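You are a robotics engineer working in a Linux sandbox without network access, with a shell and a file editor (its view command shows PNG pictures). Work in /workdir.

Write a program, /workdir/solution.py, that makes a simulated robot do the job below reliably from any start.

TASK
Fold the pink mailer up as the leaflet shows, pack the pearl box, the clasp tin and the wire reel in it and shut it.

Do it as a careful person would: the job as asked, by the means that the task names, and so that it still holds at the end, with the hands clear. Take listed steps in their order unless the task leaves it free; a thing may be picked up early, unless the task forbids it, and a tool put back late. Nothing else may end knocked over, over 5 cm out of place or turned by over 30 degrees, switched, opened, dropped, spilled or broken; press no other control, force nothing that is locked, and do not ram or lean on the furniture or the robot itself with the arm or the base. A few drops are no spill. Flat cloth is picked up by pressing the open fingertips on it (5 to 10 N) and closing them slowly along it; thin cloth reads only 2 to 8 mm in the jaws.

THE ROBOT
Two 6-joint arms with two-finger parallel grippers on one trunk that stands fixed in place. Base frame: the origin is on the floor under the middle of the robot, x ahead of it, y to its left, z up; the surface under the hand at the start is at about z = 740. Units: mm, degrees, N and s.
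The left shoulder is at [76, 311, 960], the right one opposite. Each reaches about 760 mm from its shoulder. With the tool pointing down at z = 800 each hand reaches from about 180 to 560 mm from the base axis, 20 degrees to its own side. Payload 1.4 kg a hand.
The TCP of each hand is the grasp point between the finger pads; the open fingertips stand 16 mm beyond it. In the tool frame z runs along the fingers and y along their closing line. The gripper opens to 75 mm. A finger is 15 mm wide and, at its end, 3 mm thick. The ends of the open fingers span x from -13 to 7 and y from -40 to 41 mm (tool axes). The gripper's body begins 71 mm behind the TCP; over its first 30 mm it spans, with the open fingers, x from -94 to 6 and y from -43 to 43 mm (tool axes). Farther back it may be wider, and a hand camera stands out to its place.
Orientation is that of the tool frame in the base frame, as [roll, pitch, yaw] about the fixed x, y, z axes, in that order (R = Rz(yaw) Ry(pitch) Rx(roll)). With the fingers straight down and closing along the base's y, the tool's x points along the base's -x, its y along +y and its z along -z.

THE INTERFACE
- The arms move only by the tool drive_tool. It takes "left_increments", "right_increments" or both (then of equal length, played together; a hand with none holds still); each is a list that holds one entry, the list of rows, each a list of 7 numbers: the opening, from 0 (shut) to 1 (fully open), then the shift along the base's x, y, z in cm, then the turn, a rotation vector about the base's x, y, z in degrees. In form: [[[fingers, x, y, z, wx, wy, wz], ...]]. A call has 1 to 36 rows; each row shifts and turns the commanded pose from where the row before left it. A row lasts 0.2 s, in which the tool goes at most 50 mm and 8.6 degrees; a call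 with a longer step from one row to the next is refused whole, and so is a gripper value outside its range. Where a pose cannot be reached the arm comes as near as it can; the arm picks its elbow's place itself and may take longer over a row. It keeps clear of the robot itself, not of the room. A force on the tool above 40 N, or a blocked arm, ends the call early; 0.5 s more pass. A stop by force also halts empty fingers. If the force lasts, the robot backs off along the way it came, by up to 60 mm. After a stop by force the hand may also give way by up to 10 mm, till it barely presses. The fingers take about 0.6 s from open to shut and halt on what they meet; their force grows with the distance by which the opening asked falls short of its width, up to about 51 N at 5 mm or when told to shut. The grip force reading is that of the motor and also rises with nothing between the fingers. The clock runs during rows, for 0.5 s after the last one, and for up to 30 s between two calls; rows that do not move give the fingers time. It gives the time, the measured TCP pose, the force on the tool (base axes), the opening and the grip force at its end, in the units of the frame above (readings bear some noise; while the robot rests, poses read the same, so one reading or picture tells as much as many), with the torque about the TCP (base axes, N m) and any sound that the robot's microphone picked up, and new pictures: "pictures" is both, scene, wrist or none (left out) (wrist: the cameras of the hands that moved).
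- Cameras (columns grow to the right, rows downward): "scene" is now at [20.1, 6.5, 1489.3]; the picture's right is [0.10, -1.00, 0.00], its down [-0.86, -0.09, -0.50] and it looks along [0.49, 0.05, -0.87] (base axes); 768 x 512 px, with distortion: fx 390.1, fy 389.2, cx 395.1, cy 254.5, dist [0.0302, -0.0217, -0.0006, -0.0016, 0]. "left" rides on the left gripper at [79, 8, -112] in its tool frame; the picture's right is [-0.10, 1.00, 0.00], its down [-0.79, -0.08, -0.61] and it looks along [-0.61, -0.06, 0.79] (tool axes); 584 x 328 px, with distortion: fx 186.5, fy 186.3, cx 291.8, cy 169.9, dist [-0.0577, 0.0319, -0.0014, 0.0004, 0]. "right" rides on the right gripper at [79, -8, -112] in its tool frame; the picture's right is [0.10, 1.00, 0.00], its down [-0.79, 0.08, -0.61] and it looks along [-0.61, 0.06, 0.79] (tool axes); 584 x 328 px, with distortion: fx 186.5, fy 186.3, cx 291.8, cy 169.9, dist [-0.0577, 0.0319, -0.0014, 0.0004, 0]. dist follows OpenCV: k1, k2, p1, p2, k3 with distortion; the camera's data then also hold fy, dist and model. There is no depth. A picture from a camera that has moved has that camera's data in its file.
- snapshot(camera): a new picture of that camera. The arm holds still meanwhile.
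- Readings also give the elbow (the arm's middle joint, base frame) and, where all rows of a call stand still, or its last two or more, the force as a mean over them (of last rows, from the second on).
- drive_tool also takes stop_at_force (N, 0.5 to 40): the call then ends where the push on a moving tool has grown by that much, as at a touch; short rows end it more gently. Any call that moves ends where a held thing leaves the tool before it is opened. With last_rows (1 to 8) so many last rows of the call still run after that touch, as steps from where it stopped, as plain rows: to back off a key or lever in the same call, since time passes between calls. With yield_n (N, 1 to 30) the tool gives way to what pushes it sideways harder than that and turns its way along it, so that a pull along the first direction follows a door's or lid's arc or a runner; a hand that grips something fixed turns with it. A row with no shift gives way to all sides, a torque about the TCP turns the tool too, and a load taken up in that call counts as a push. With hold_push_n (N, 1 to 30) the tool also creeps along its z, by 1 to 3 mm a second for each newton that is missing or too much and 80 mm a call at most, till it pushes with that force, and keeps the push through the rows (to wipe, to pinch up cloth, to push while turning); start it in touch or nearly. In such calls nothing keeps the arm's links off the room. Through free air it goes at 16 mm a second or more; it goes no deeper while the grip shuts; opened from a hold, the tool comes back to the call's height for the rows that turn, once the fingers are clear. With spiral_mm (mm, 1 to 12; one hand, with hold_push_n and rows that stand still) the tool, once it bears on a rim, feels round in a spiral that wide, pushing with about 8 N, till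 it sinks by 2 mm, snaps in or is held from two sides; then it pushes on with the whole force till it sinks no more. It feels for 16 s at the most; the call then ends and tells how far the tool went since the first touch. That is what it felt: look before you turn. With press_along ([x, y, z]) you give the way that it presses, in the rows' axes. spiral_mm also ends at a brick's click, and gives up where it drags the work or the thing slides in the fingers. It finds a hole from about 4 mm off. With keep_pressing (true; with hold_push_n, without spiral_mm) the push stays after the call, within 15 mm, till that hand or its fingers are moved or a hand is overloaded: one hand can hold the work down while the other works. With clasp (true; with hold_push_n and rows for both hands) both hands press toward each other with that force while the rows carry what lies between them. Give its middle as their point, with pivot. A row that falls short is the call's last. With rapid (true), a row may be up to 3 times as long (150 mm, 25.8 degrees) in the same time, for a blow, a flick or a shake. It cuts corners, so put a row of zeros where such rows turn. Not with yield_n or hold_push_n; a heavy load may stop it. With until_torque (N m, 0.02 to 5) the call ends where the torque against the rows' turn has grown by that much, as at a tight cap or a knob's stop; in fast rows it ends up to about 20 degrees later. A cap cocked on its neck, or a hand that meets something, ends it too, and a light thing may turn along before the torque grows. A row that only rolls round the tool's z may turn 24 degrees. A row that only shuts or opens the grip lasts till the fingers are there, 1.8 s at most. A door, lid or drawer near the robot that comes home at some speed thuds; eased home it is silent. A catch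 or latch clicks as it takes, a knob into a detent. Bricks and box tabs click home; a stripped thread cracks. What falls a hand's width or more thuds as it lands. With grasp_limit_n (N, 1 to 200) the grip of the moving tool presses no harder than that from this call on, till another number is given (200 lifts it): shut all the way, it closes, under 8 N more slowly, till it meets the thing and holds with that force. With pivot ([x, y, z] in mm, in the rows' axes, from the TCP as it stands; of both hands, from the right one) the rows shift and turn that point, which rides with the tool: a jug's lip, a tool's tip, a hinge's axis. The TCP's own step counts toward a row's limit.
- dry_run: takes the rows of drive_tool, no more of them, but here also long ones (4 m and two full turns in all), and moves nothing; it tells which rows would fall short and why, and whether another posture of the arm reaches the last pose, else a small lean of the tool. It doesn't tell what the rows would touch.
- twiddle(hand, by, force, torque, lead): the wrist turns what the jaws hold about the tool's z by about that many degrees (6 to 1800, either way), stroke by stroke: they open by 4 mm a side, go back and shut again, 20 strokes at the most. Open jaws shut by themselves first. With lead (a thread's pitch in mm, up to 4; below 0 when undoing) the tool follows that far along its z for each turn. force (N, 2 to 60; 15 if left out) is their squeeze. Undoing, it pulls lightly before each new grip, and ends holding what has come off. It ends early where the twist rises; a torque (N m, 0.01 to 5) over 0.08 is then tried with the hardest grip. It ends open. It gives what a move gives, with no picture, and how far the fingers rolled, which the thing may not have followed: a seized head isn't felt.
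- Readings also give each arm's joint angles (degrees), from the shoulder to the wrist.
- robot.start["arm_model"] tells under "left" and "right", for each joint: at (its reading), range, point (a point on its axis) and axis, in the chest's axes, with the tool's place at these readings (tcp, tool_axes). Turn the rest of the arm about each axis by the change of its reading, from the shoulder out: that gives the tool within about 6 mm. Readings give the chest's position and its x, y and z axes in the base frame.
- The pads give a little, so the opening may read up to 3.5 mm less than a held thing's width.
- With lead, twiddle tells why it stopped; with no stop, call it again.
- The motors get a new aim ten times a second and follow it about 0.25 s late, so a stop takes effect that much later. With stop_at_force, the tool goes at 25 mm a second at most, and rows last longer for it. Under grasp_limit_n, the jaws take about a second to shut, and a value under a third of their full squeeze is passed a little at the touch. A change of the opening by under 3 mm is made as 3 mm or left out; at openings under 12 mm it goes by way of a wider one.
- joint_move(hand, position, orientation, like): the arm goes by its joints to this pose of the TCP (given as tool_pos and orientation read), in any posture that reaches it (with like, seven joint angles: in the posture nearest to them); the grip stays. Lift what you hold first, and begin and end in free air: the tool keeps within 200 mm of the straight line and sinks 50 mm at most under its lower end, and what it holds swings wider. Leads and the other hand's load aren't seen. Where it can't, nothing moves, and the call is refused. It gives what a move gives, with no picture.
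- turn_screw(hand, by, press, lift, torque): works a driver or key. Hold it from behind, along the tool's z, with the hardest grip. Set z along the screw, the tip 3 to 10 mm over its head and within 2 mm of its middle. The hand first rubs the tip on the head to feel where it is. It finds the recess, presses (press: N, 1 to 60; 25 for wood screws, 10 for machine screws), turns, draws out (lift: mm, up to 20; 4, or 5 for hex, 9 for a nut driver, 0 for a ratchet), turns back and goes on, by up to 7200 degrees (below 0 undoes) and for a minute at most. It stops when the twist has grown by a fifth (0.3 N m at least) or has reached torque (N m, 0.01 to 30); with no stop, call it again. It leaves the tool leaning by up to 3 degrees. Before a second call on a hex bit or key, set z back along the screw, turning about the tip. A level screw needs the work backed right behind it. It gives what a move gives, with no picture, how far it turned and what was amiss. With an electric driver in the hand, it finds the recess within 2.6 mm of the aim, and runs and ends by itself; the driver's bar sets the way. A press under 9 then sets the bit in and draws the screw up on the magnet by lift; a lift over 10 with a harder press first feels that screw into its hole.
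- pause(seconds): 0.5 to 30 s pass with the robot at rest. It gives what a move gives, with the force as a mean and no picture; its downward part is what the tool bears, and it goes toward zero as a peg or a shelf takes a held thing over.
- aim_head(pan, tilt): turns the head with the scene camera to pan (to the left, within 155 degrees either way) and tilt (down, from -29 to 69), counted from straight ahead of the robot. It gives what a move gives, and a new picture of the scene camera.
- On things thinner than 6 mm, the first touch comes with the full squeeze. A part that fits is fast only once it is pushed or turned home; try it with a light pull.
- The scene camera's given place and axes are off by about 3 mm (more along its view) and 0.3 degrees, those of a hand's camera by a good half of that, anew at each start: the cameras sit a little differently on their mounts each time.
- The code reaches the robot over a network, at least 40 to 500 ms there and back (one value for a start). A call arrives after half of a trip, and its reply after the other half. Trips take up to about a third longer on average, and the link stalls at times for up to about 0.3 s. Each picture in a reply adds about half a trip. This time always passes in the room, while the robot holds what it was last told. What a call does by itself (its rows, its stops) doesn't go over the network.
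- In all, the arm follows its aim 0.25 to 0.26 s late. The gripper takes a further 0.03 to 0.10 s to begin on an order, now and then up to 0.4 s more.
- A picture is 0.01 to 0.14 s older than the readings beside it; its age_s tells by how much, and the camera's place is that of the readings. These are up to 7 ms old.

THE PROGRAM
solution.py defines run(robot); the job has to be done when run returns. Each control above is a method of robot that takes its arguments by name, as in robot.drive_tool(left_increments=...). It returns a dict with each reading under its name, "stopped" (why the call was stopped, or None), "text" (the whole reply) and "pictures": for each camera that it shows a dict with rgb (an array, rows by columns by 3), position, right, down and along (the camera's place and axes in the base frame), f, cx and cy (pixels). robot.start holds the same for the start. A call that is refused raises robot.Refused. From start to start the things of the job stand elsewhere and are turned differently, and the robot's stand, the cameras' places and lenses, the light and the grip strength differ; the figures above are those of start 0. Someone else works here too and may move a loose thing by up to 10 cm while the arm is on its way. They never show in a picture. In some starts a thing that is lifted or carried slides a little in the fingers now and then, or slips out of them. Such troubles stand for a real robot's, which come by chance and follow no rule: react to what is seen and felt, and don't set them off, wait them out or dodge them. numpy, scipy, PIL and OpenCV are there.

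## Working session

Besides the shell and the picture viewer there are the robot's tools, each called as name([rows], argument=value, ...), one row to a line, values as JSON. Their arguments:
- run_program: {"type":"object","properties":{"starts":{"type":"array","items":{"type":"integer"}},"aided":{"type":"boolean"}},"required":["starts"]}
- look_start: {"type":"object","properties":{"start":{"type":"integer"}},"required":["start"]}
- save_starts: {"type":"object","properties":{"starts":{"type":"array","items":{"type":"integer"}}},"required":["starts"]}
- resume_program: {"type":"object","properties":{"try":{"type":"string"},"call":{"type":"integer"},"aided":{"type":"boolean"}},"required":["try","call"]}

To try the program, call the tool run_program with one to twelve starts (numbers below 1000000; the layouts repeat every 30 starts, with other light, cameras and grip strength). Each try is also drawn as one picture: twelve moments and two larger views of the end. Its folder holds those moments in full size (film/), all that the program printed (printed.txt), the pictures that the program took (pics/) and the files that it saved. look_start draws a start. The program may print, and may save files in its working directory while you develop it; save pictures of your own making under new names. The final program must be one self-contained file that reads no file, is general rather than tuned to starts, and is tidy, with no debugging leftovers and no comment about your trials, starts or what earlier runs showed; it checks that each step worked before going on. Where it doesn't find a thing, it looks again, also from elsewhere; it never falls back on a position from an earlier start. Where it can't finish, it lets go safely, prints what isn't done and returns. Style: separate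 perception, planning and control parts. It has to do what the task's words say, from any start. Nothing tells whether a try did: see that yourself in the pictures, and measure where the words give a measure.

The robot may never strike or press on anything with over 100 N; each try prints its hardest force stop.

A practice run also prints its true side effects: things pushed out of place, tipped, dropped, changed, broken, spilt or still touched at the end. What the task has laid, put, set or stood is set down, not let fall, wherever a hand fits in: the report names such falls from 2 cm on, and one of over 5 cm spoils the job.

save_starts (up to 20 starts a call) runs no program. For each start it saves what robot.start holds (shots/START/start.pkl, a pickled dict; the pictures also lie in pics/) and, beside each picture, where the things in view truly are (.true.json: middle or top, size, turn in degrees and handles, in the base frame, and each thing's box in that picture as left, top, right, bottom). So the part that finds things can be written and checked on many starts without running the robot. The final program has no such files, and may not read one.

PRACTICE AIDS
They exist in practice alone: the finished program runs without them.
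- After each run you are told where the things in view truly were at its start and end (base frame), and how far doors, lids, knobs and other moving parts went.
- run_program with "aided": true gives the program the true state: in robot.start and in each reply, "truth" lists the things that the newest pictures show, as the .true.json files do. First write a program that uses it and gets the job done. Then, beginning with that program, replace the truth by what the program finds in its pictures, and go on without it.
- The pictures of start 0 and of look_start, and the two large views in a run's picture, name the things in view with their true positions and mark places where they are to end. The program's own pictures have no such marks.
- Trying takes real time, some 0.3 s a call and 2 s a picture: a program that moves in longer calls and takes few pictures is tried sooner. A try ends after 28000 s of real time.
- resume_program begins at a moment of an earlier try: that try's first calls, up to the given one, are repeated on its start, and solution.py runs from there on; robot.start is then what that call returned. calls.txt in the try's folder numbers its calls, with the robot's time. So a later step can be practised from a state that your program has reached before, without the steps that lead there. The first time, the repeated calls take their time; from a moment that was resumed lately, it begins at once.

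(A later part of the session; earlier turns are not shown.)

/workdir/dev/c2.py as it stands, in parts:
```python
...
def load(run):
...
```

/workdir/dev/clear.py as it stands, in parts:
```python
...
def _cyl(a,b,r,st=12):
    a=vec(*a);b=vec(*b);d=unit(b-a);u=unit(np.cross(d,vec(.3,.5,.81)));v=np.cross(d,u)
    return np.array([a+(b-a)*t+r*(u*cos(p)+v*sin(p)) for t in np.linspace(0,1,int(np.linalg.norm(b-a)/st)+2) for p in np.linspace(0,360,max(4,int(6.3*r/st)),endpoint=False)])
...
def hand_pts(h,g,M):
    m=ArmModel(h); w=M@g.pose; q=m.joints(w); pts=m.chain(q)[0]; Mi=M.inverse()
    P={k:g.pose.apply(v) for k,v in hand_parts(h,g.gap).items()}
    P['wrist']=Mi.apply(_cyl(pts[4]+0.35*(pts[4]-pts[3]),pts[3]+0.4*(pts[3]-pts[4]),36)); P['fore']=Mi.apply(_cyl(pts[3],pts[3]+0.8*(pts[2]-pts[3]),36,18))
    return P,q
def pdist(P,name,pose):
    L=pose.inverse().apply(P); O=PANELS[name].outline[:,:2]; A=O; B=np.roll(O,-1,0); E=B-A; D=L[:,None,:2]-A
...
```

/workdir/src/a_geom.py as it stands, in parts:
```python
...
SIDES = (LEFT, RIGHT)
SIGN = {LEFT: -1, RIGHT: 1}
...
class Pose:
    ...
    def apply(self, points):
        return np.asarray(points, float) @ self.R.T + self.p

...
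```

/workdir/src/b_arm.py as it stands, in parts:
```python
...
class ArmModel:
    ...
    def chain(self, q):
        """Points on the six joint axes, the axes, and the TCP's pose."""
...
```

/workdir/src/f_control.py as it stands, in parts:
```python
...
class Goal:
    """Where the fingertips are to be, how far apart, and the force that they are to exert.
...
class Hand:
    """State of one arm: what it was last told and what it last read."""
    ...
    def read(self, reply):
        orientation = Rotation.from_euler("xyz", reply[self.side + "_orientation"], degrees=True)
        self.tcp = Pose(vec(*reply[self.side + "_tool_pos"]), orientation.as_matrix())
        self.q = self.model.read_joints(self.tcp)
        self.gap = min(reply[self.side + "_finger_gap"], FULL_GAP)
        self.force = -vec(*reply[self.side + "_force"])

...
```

View /workdir/pics/t.png

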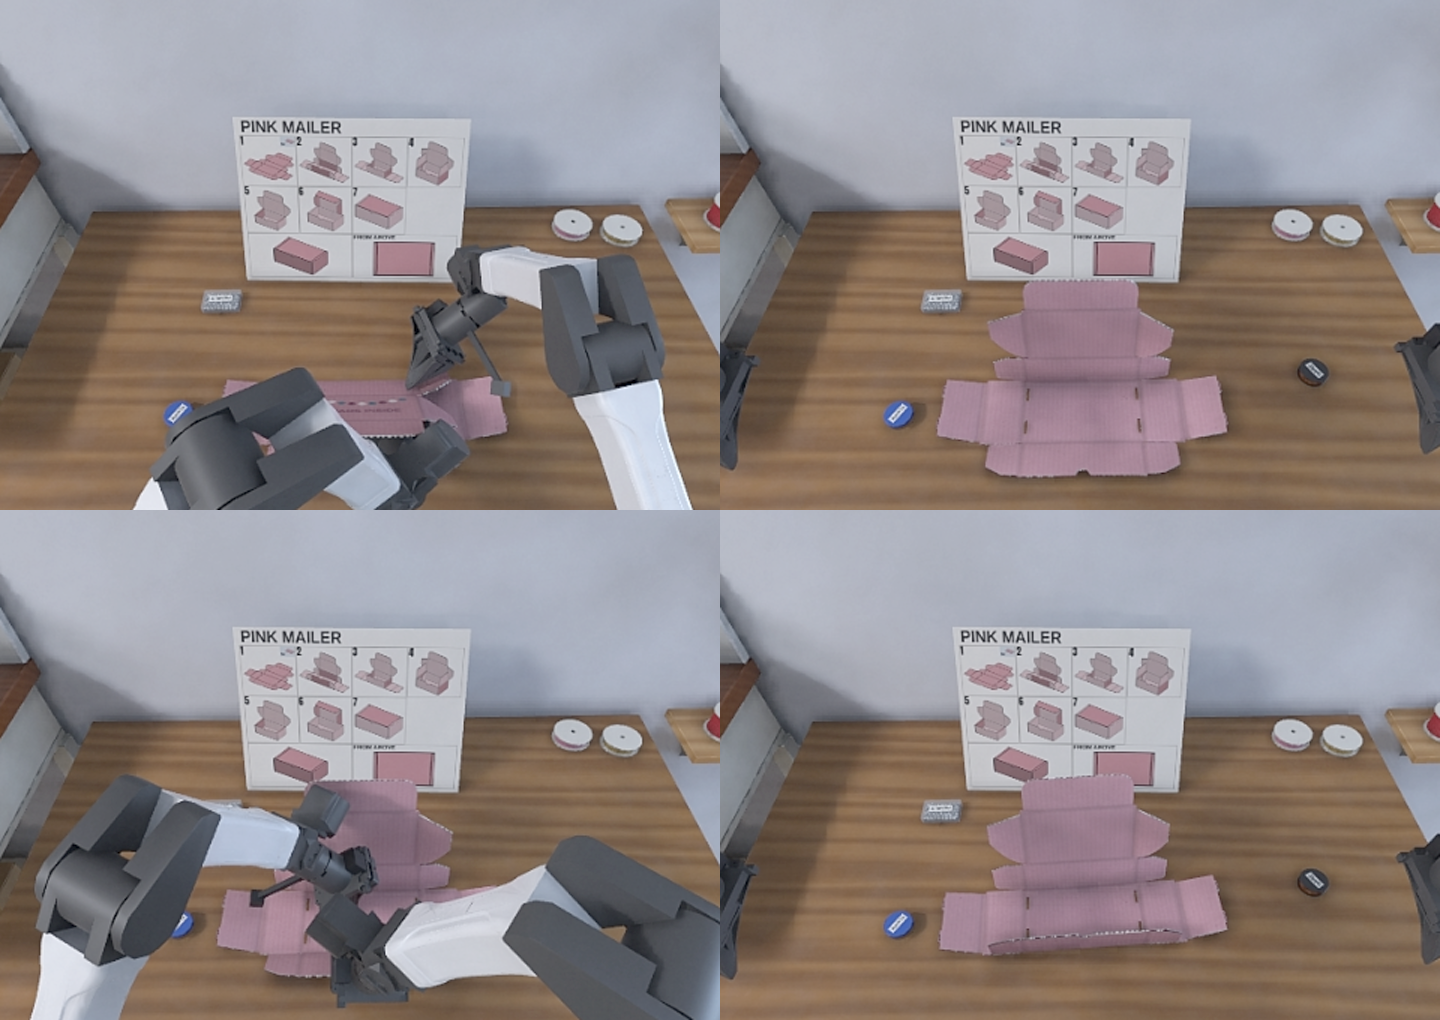

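```bash
cd /workdir && cat dev/cam.py; python3 - <<'EOF'
s=open('/workdir/dev/clear.py').read()
s=s.replace("""    return P,q
def pdist""","""    ax=m.chain(q)[1][4]*-SIGN[h]
    P['j5']=Mi.apply(_cyl(pts[4]+ax*30,pts[4]+ax*100,31))
    return P,q
def pdist""")
open('/workdir/dev/clear.py','w').write(s)
EOF
cat > dev/t.py <<'EOF'
exec(open('/workdir/dev/clear.py').read())
import pickle
log=pickle.load(open('/workdir/runs/046_start8/log.pkl','rb')); ims=[]
def proj(p,P):
    d=P-np.array(p['position']); x=d@p['right'];y=d@p['down'];z=d@p['along']
    x=x/z;y=y/z;k1,k2,p1,p2,k3=p['dist'];r=x*x+y*y;f=1+k1*r+k2*r*r+k3*r**3
    return np.stack([p['f']*(x*f+2*p1*x*y+p2*(r+2*x*x))+p['cx'],p['fy']*(y*f+p1*(r+2*y*y)+2*p2*x*y)+p['cy']],-1)
for n in (122,135):
    k=[i for i,e in enumerate(log) if e['n']==n][0]; p=log[k]['r']['pictures']['scene']; r=[e for e in log[:k] if 'left_tool_pos' in e['r']][-1]
    im=cv2.resize((255*(p['rgb'][...,::-1]/255.)**0.6).astype(np.uint8),None,fx=3,fy=3,interpolation=cv2.INTER_CUBIC)
    for h in SIDES:
        H=Hand(h,r['r']); H.model.errors=r['errors'][h]; I=Pose(np.zeros(3))
        P,q=hand_pts(h,Goal(H.tip,H.gap),I)
        for key,c in (('j5',(0,0,255)),('wrist',(0,255,0)),('motor',(255,0,0)),('body',(0,255,255)),('cam',(255,255,0))):
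            hull=cv2.convexHull(((proj(p,P[key])+0.5)*3).astype(np.int32)); cv2.polylines(im,[hull],True,c,1)
    ims.append(im[500:1150,800:1650])
cv2.imwrite('/workdir/pics/t.png',np.hstack(ims))
EOF
python3 dev/t.py
```

```text
import json,pickle,numpy as np,cv2
def proj(p,P):
    d=np.asarray(P,float)-np.array(p['position']); x=d@p['right'];y=d@p['down'];z=d@p['along']
    z=np.where(z<1,np.nan,z)
    x=x/z;y=y/z;k1,k2,p1,p2,k3=p['dist'];r=x*x+y*y;f=1+k1*r+k2*r*r+k3*r**3
    f=np.where(r>4.5,np.nan,f)
    return np.stack([p['f']*(x*f+2*p1*x*y+p2*(r+2*x*x))+p['cx'],p['fy']*(y*f+p1*(r+2*y*y)+2*p2*x*y)+p['cy']],-1)
def ray(p,uv):
    K=np.array([[p['f'],0,p['cx']],[0,p['fy'],p['cy']],[0,0,1]])
    n=cv2.undistortPoints(np.array(uv,float).reshape(-1,1,2),K,np.array(p['dist'])).reshape(-1,2)
    return n[:,:1]*p['right']+n[:,1:]*p['down']+p['along']
def onz(p,uv,z):
    d=ray(p,uv); return p['position']+d*((z-p['position'][2])/d[:,2:])
def ortho(p,z=740,xr=(50,950),yr=(-750,750),S=0.5):
    X,Y=np.meshgrid(np.arange(xr[1],xr[0],-1/S),np.arange(yr[1],yr[0],-1/S),indexing='ij')
    uv=np.nan_to_num(proj(p,np.stack([X,Y,0*X+z],-1)),nan=-10).astype(np.float32)
    return cv2.remap(p['rgb'],uv[...,0],uv[...,1],cv2.INTER_LINEAR)
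```

View /workdir/pics/t.png

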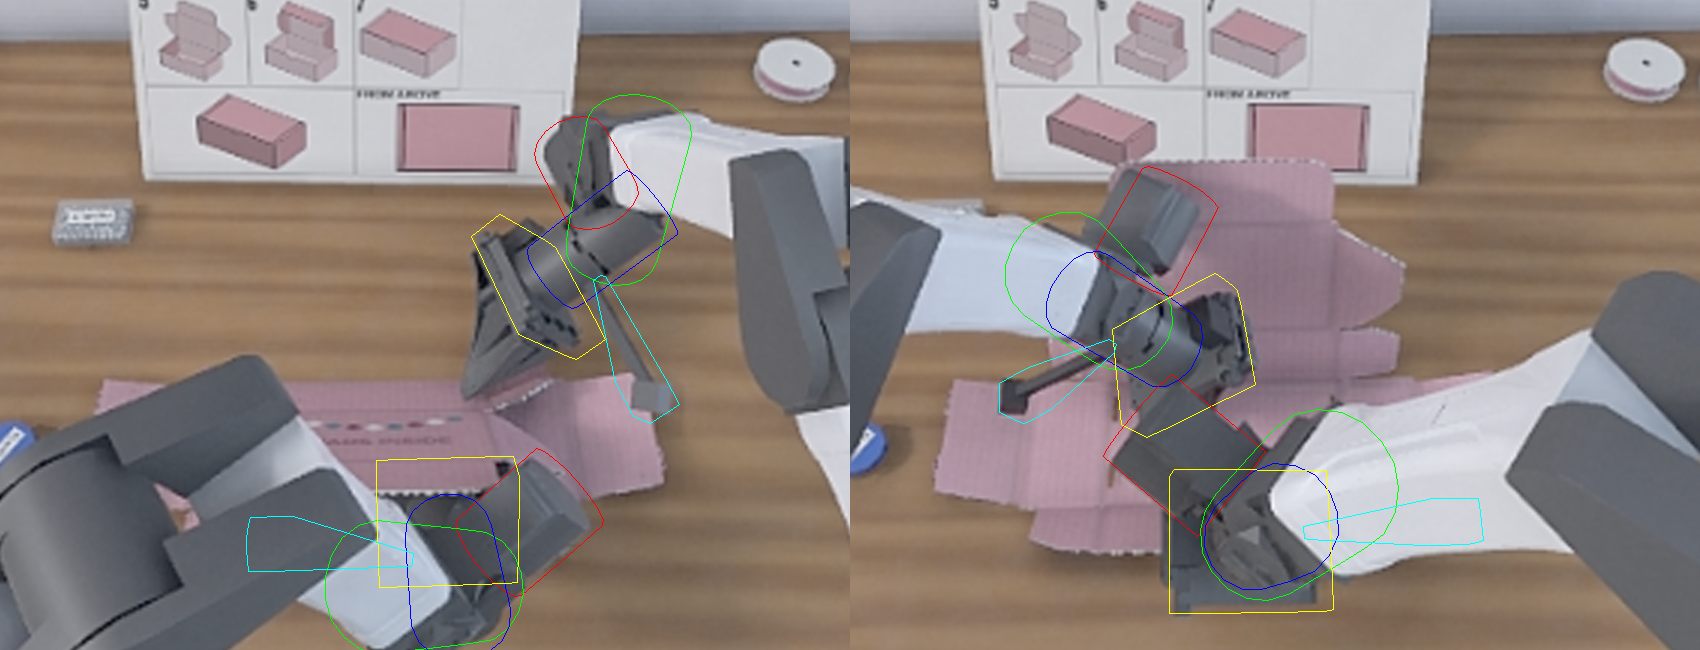

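```bash
cd /workdir && ls && wc -l src/*.py dev/*.py | tail -50 && cat dev/mk.sh && cat src/a_geom.py src/b_arm.py
```

```text
__pycache__
dev
geo0.py
ortho0.py
pics
runs
shots
solution.py
src
start0
   88 src/c_mailer.py
  175 src/f_control.py
   38 dev/c1.py
   40 dev/c2.py
   43 dev/c3.py
    9 dev/c4.py
   18 dev/c5.py
    8 dev/c6.py
   13 dev/c7.py
   17 dev/cam.py
   67 dev/clear.py
   19 dev/e1.py
   15 dev/e10.py
   29 dev/e11.py
   19 dev/e12.py
   18 dev/e13.py
   15 dev/e14.py
    6 dev/e15.py
   10 dev/e16.py
    6 dev/e17.py
    6 dev/e18.py
   16 dev/e19.py
   18 dev/e2.py
    8 dev/e20.py
    7 dev/e21.py
   11 dev/e22.py
    9 dev/e23.py
   17 dev/e3.py
   16 dev/e4.py
   18 dev/e5.py
   13 dev/e6.py
    9 dev/e7.py
   18 dev/e8.py
    9 dev/e9.py
   44 dev/flat.py
   56 dev/h.py
   28 dev/kin.py
   67 dev/lib0.py
   24 dev/lib1.py
   30 dev/model.py
   14 dev/mont.py
    5 dev/off.py
  325 dev/steps.py
   17 dev/t.py
   14 dev/t1.py
    9 dev/t2.py
   21 dev/t3.py
   66 dev/t4.py
   18 dev/t5.py
 1761 total
# usage: mk.sh experiment.py [checkpoint file]
cd /workdir
{ cat src/a_geom.py src/b_arm.py src/c_mailer.py src/f_control.py dev/h.py; echo "CALIB=$(cat dev/calib.txt)"; if [ -n "$2" ]; then echo "STATE='$(cat $2)'"; else echo STATE=None; fi; cat dev/steps.py dev/$1; } > solution.py
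python3 -m py_compile solution.py
"""Folds a roll-end mailer from its flat blank, packs three things in it and shuts it.

Parts: geometry and models, perception, planning, control, and the job itself.
Units are mm, degrees and N. The mailer's own frame has X to the right of someone
who faces its front wall, Y towards the lid and Z up from the table.
"""
from dataclasses import dataclass, field, replace

import cv2
import numpy as np
from scipy.ndimage import map_coordinates
from scipy.optimize import least_squares
from scipy.spatial.transform import Rotation

TABLE_Z = 740.0
LEFT, RIGHT = "left", "right"
SIDES = (LEFT, RIGHT)
SIGN = {LEFT: -1, RIGHT: 1}
OTHER = {LEFT: RIGHT, RIGHT: LEFT}
EX, EY, EZ = np.eye(3)


class Failure(Exception):
    """A step of the job cannot be finished."""


# ======================================================================================
# Geometry
# ======================================================================================

def vec(*values):
    return np.array(values, float)


def unit(v):
    v = np.asarray(v, float)
    return v / np.linalg.norm(v)


def sin(degrees):
    return np.sin(np.radians(degrees))


def cos(degrees):
    return np.cos(np.radians(degrees))


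def wrap(degrees, period=360.0):
    return (degrees + period / 2) % period - period / 2


def turn(rotation_vector):
    """Rotation matrix of a rotation vector in degrees."""
    return cv2.Rodrigues(np.radians(np.asarray(rotation_vector, float)))[0]


def turn_vector(matrix):
    return Rotation.from_matrix(matrix).as_rotvec(degrees=True)


def tool_axes(along, camera_side):
    """Tool orientation with the fingers pointing along a direction and the camera to one side."""
    z = unit(along)
    x = unit(np.asarray(camera_side, float) - z * (z @ camera_side))
    return np.column_stack([x, np.cross(z, x), z])


@dataclass
class Pose:
    p: np.ndarray
    R: np.ndarray = field(default_factory=lambda: np.eye(3))

    def __matmul__(self, other):
        return Pose(self.p + self.R @ other.p, self.R @ other.R)

    def inverse(self):
        return Pose(-self.R.T @ self.p, self.R.T)

    def apply(self, points):
        return np.asarray(points, float) @ self.R.T + self.p

    def shifted(self, offset):
        return Pose(self.p + offset, self.R)

    def turned(self, rotation_vector, about):
        R = turn(rotation_vector)
        return Pose(about + R @ (self.p - about), R @ self.R)

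    def towards(self, other, share):
        return Pose(self.p + share * (other.p - self.p),
                    turn(share * turn_vector(other.R @ self.R.T)) @ self.R)


# ======================================================================================
# Model of an arm
# ======================================================================================

JOINT_LOW = vec(-148, -88, 20, -88, 2, -118)
JOINT_HIGH = vec(173, 118, 175, 88, 178, 118)
JOINT_STIFFNESS = vec(80, 80, 80, 10, 10, 10) * 1000 * np.pi / 180    # N mm per degree
JOINT_FRICTION = vec(0.12, 0.37, 0.22, 0.29, 0.27, 0.2)                # degrees of lag
UNSEEN_FLEX = 0.06    # share of a joint's wind-up that lies beyond its motor's reading
UPPER_ARM, FOREARM, WRIST_LINK = 264.0, vec(-60, 0, 245), 74.0
WRIST_TO_TCP = vec(44.2, 0, 166.2)
TCP_TO_TIP = Pose(vec(3, 0, 15))
FULL_GAP = 75.0


class ArmModel:
    """Kinematics of one arm, as its motors read it and as it truly stands.

    The errors are six joint offsets, the shift and tilt of the arm's foot, and the
    shift and tilt of the hand camera on its mount.
    """

    ERROR_SPREAD = vec(1.2, 2, 2.5, 3, 2, 2, 5, 5, 4, 0.8, 0.8, 1.7, 1.7, 2.2, 0.2, 0.2)

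    def __init__(self, side):
        self.sign = SIGN[side]
        self.foot = vec(60, -300 * self.sign, 960)
        self.errors = np.zeros(16)

    def chain(self, q):
        """Points on the six joint axes, the axes, and the TCP's pose."""
        R = turn(EZ * self.sign * q[0])
        shoulder, pitch_axis = self.foot + 20 * R[:, 0], R[:, 1]
        R = R @ turn(EY * q[1])
        elbow = shoulder + UPPER_ARM * R[:, 2]
        R = R @ turn(EY * q[2])
        wrist = elbow + R @ FOREARM
        R = R @ turn(EY * q[3])
        knuckle, swing_axis = wrist + WRIST_LINK * R[:, 2], self.sign * R[:, 0]
        R = R @ turn(EX * self.sign * (q[4] - 90)) @ turn(EZ * self.sign * q[5])
        points = np.array([self.foot, shoulder, elbow, wrist, knuckle, knuckle])
        axes = np.array([self.sign * EZ, pitch_axis, pitch_axis, pitch_axis, swing_axis,
                         self.sign * R[:, 2]])
        return points, axes, Pose(knuckle + R @ WRIST_TO_TCP, R)

    def read_tcp(self, q):
        return self.chain(q)[2]

    def read_joints(self, tcp):
        """Joint angles for a TCP pose as it is read; a pose too far off gives a straight elbow."""
        knuckle = tcp.p - tcp.R @ WRIST_TO_TCP - self.foot
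        heading = np.degrees(np.arctan2(knuckle[1], knuckle[0]))
        plane = turn(EZ * heading)
        along = plane.T @ tcp.R[:, 2]
        pitch = np.degrees(np.arctan2(along[0], along[2])) % 360
        swing = -np.degrees(np.arcsin(np.clip(along[1], -1, 1)))
        wrist = plane.T @ knuckle - 20 * EX - WRIST_LINK * vec(sin(pitch), 0, cos(pitch))
        forearm = np.linalg.norm(FOREARM)
        bend = np.arccos(np.clip((wrist @ wrist - UPPER_ARM ** 2 - forearm ** 2)
                                 / (2 * UPPER_ARM * forearm), -1, 1))
        shoulder = np.degrees(np.arctan2(wrist[0], wrist[2])
                              - np.arctan2(forearm * np.sin(bend), UPPER_ARM + forearm * np.cos(bend)))
        elbow = np.degrees(bend + np.arctan2(-FOREARM[0], FOREARM[2]))
        roll = (plane @ turn(EY * pitch) @ turn(EX * swing)).T @ tcp.R
        return vec(self.sign * heading, shoulder, elbow, pitch - shoulder - elbow,
                   90 + self.sign * swing, self.sign * np.degrees(np.arctan2(roll[1, 0], roll[0, 0])))

    def footing(self, errors):
        tilt = turn([errors[9], errors[10], 0])
        return Pose(self.foot + errors[6:9] - tilt @ self.foot, tilt)

    def tip(self, q, errors=None):
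        """True pose of the point between the fingertips at these joint readings."""
        errors = self.errors if errors is None else errors
        return self.footing(errors) @ self.read_tcp(q + errors[:6]) @ TCP_TO_TIP

    def joints(self, tip):
        """Joint readings at which the fingertips truly have this pose."""
        tcp = self.footing(self.errors).inverse() @ tip @ TCP_TO_TIP.inverse()
        return self.read_joints(tcp) - self.errors[:6]

    def camera(self, q, mount, errors=None):
        """True pose of the hand camera, whose given pose in the tool's frame is mount."""
        errors = self.errors if errors is None else errors
        true_mount = Pose(mount.p + errors[11:14], mount.R @ turn([errors[14], errors[15], 0]))
        return self.tip(q, errors) @ TCP_TO_TIP.inverse() @ true_mount

    def margin(self, tip):
        """Degrees that the joints have left to their limits at this pose."""
        q = self.joints(tip)
        return min((q - JOINT_LOW).min(), (JOINT_HIGH - q).min())

    def jacobian(self, q, point):
        """Shift of a point on the tool (mm) and turn of the tool per degree of each joint."""
        points, axes, _ = self.chain(q)
        return np.vstack([np.radians(np.cross(axes, point - points)).T, axes.T])

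    def wind_up(self, q, force, point):
        """How far the soft joints must be aimed past q to exert this force at this point."""
        return np.degrees(self.jacobian(q, point)[:3].T @ force) / JOINT_STIFFNESS
```

```bash
cd /workdir && cat src/c_mailer.py src/f_control.py
```

```text
# ======================================================================================
# Model of the mailer
# ======================================================================================

CARD = 3.0
HALF_WIDTH, HALF_DEPTH, WALL = 98.2, 56.5, 63.0
FRONT, BACK = "front", "back"
END_SIGN = {FRONT: -1, BACK: 1}


@dataclass
class Panel:
    """A panel of the flat blank: it hangs on its parent by a crease and reaches outward from it."""
    parent: str
    crease: np.ndarray
    outward: np.ndarray
    outline: np.ndarray

    @property
    def axis(self):
        return np.cross(self.outward, EZ)

    @property
    def length(self):
        return ((self.outline - self.crease) @ self.outward).max()


def blank_panels():
    def panel(parent, crease, outward, outline):
        return Panel(parent, vec(*crease, 0), outward, np.array([(x, y, 0.0) for x, y in outline]))

    def mirrored(half):
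        return half + [(-x, y) for x, y in half[::-1]]

    notch = [(11.5 * sin(a), -119.5 + 11.5 * cos(a)) for a in (12, 38, 64, 90)]
    corner = [(63 + 20 * cos(a), 266 + 20 * sin(a)) for a in np.linspace(0, 90, 5)]
    ear = [(95, 58.5), (143, 58.5), (147, 62), (147, 104), (124, 118), (95, 118)]
    panels = {
        "base": panel(None, (0, 0), EY, mirrored([(98.2, -56.5), (98.2, 56.5)])),
        "front wall": panel("base", (0, -56.5), -EY, mirrored(notch + [(95, -119.5), (95, -56.5)])),
        "back wall": panel("base", (0, 56.5), EY, mirrored([(95, 56.5), (95, 119.5)])),
        "lid": panel("back wall", (0, 119.5), EY, mirrored([(87, 119.5), (87, 229)])),
        "tuck": panel("lid", (0, 229), EY, mirrored([(83, 229)] + corner))}
    for side, sign in SIGN.items():
        for name, parent, crease, outline in (
                ("front ear", "front wall", (95, -88), [(x, -y) for x, y in ear[::-1]]),
                ("back ear", "back wall", (95, 88), ear),
                ("outer wall", "base", (98.2, 0),
                 [(98.2, -57.5), (161.2, -57.5), (161.2, 57.5), (98.2, 57.5)]),
                ("wall top", side + " outer wall", (161.2, 0),
                 [(161.2, -57.5), (168.1, -54), (168.1, 54), (161.2, 57.5)]),
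                ("inner wall", side + " wall top", (168.1, 0),
                 [(168.1, -54), (230, -52), (230, 52), (168.1, 54)]),
                ("lid wing", "lid", (87, 190),
                 [(87, 122), (100, 126), (114, 136), (127, 152), (137, 173), (138, 207), (87, 224)])):
            panels[f"{side} {name}"] = panel(parent, (sign * crease[0], crease[1]), sign * EX,
                                             [(sign * x, y) for x, y in outline[::sign]])
    return panels


PANELS = blank_panels()
CREASES = [name for name in PANELS if name != "base"]


@dataclass
class Mailer:
    """Where the mailer lies and how far each crease is folded."""
    frame: Pose
    angles: dict = field(default_factory=lambda: dict.fromkeys(CREASES, 0.0))

    def folded(self, angles):
        return Mailer(self.frame, {**self.angles, **angles})

    def placements(self):
        """For each panel, the pose that takes its middle plane from the blank to the mailer's frame."""
        poses = {"base": Pose(EZ * CARD / 2)}
        for name in CREASES:
            panel = PANELS[name]
            fold = Pose(np.zeros(3)).turned(panel.axis * self.angles[name], panel.crease)
            poses[name] = poses[panel.parent] @ fold
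        return poses

    def face(self, name):
        """A panel's frame: at its crease, x along the crease, y outward, z the way it folds."""
        panel = PANELS[name]
        return self.placements()[name] @ Pose(panel.crease, np.column_stack([panel.axis, panel.outward, EZ]))


# ======================================================================================
# Control
# ======================================================================================

@dataclass
class Goal:
    """Where the fingertips are to be, how far apart, and the force that they are to exert.

    The force acts at `contact`, a point in the frame of the fingertips.
    """
    pose: Pose
    gap: float = 0.0
    force: np.ndarray = field(default_factory=lambda: np.zeros(3))
    contact: np.ndarray = field(default_factory=lambda: np.zeros(3))

    def towards(self, other, share):
        def mix(a, b):
            return a + share * (np.asarray(b, float) - a)
        return Goal(self.pose.towards(other.pose, share), other.gap,
                    mix(self.force, other.force), mix(self.contact, other.contact))

    def seen_from(self, frame):
        """This goal, given in a frame, in the coordinates that the frame is given in."""
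        return replace(self, pose=frame @ self.pose, force=frame.R @ self.force)


class Hand:
    """State of one arm: what it was last told and what it last read."""

    def __init__(self, side, reply):
        self.side = side
        self.model = ArmModel(side)
        self.read(reply)
        self.aim, self.trim = self.q.copy(), np.zeros(6)
        self.goal = Goal(self.tip, self.gap)

    def read(self, reply):
        orientation = Rotation.from_euler("xyz", reply[self.side + "_orientation"], degrees=True)
        self.tcp = Pose(vec(*reply[self.side + "_tool_pos"]), orientation.as_matrix())
        self.q = self.model.read_joints(self.tcp)
        self.gap = min(reply[self.side + "_finger_gap"], FULL_GAP)
        self.force = -vec(*reply[self.side + "_force"])

    @property
    def tip(self):
        return self.model.tip(self.q - UNSEEN_FLEX * (self.aim - self.q))

    def forget_aim(self):
        """After a stop the robot goes on from where it stands, not from where it was sent."""
        self.aim = self.q.copy()
        self.trim = np.zeros(6)
        self.goal = Goal(self.tip, self.goal.gap)

    def aim_for(self, goal):
        q = self.model.joints(goal.pose)
        q = q + (1 + UNSEEN_FLEX) * self.model.wind_up(q, goal.force, goal.pose.apply(goal.contact))
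        return np.clip(q, JOINT_LOW + 2, JOINT_HIGH - 2)


class Motion:
    """Moves the two soft arms along goals for their true fingertips."""

    ROW_TIME, MAX_ROWS = 0.2, 36

    def __init__(self, robot):
        self.robot = robot
        self.hands = {side: Hand(side, robot.start) for side in SIDES}
        self.reply = robot.start

    def __getitem__(self, side):
        return self.hands[side]

    def _rows(self, hand, aims):
        """Rows of drive_tool that lead through these (joint aim, gap) pairs."""
        rows, before = [], hand.model.read_tcp(hand.aim)
        for q, gap in aims:
            after = hand.model.read_tcp(q)
            shift, spin = after.p - before.p, turn_vector(after.R @ before.R.T)
            parts = int(max(np.linalg.norm(shift) / 48, np.linalg.norm(spin) / 8.4)) + 1
            rows += [[float(v) for v in (gap / FULL_GAP, *shift / parts / 10, *spin / parts)]] * parts
            before = after
        return rows

    def _play(self, aims, rest=0, **options):
        rows = {side: self._rows(self[side], aims[side]) for side in aims}
        count = max(len(r) for r in rows.values()) + rest
        for side, r in rows.items():
            r += [[r[-1][0]] + [0.0] * 6] * (count - len(r))
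            self[side].aim = aims[side][-1][0]
        for first in range(0, count, self.MAX_ROWS):
            self.reply = self.robot.drive_tool(
                **{side + "_increments": [r[first:first + self.MAX_ROWS]] for side, r in rows.items()},
                **options)
            for hand in self.hands.values():
                hand.read(self.reply)
            if self.reply["stopped"] or "short" in self.reply["text"]:
                for side in SIDES if self.reply["stopped"] else rows:
                    self[side].forget_aim()
                return False
        return True

    def move(self, paths, speed=120.0, rest=0, keep_trim=False, **options):
        """Leads the hands along straight lines through lists of goals, in step with each other."""
        aims = {side: [] for side in paths}
        for index in range(max(len(goals) for goals in paths.values())):
            legs = {side: (self[side].goal, goals[min(index, len(goals) - 1)])
                    for side, goals in paths.items()}
            length = max(max(np.linalg.norm(b.pose.p - a.pose.p),
                             3 * np.linalg.norm(turn_vector(b.pose.R @ a.pose.R.T)),
                             3 * np.linalg.norm(b.force - a.force)) for a, b in legs.values())
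            count = int(length / (speed * self.ROW_TIME)) + 1
            for side, (a, b) in legs.items():
                aims[side] += [(self[side].aim_for(a.towards(b, (k + 1) / count)), b.gap)
                               for k in range(count)]
                self[side].goal = b
        for side, path in aims.items():
            hand, old_trim = self[side], self[side].trim
            if not keep_trim:
                last_leg = path[-1][0] - (path[-3][0] if len(path) > 2 else hand.aim - old_trim)
                hand.trim = JOINT_FRICTION * np.tanh(last_leg / 0.5)
            aims[side] = [(q + old_trim + (hand.trim - old_trim) * (k + 1) / len(path), gap)
                          for k, (q, gap) in enumerate(path)]
        return self._play(aims, rest, **options)

    def travel(self, goals, **options):
        """Takes the hands through free air to one goal each, joint by joint."""
        for _ in range(3):
            arrived = self._swing(goals, **options)
            astray = [side for side in goals if np.abs(self[side].aim - self[side].q).max() > 1.2]
            for side in astray:
                self[side].forget_aim()
            if not arrived or not astray:
                break
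        return arrived

    def _swing(self, goals, **options):
        ends = {side: self[side].aim_for(goal) for side, goal in goals.items()}
        count = int(max(np.linalg.norm((ends[side] - self[side].aim) * vec(1.4, 1.4, 1.3, 1.2, 1, 1))
                        for side in goals) / 7) + 2
        shares = np.linspace(0, 1, count + 1)[1:]
        shares = (shares + shares ** 2 * (3 - 2 * shares)) / 2
        aims = {}
        for side, goal in goals.items():
            hand, way = self[side], ends[side] - self[side].aim
            hand.goal, hand.trim = goal, JOINT_FRICTION * np.tanh(way / 0.5)
            aims[side] = [(hand.aim + s * (way + hand.trim), goal.gap) for s in shares]
        return self._play(aims, **options)

    def settle(self, *sides, tolerance=1.2, tries=3, ignore=None):
        """Trims the aims till the fingertips are at their goals, but for the direction `ignore`."""
        for _ in range(tries):
            aims = {}
            for side in sides:
                hand = self[side]
                tip, goal = hand.tip, hand.goal.pose
                miss, twist = goal.p - tip.p, turn_vector(goal.R @ tip.R.T)
                if ignore is not None:
                    miss = miss - ignore * (miss @ ignore)
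                if np.linalg.norm(miss) > tolerance or np.linalg.norm(twist) > tolerance:
                    step = hand.model.joints(Pose(tip.p + miss, goal.R)) - hand.model.joints(tip)
                    step *= min(1.0, 4.0 / np.abs(step).max())
                    hand.trim = hand.trim + step
                    aims[side] = [(hand.aim + step / 2, hand.goal.gap), (hand.aim + step, hand.goal.gap)]
            if not aims:
                return
            self._play(aims)

    def set_gap(self, gaps, limit=None):
        """Opens or shuts the fingers where the hands stand, and waits for them."""
        for side, gap in gaps.items():
            self[side].goal = replace(self[side].goal, gap=gap)
        options = {} if limit is None else {"grasp_limit_n": limit}
        self._play({side: [(self[side].aim, gap)] for side, gap in gaps.items()}, rest=3, **options)
```

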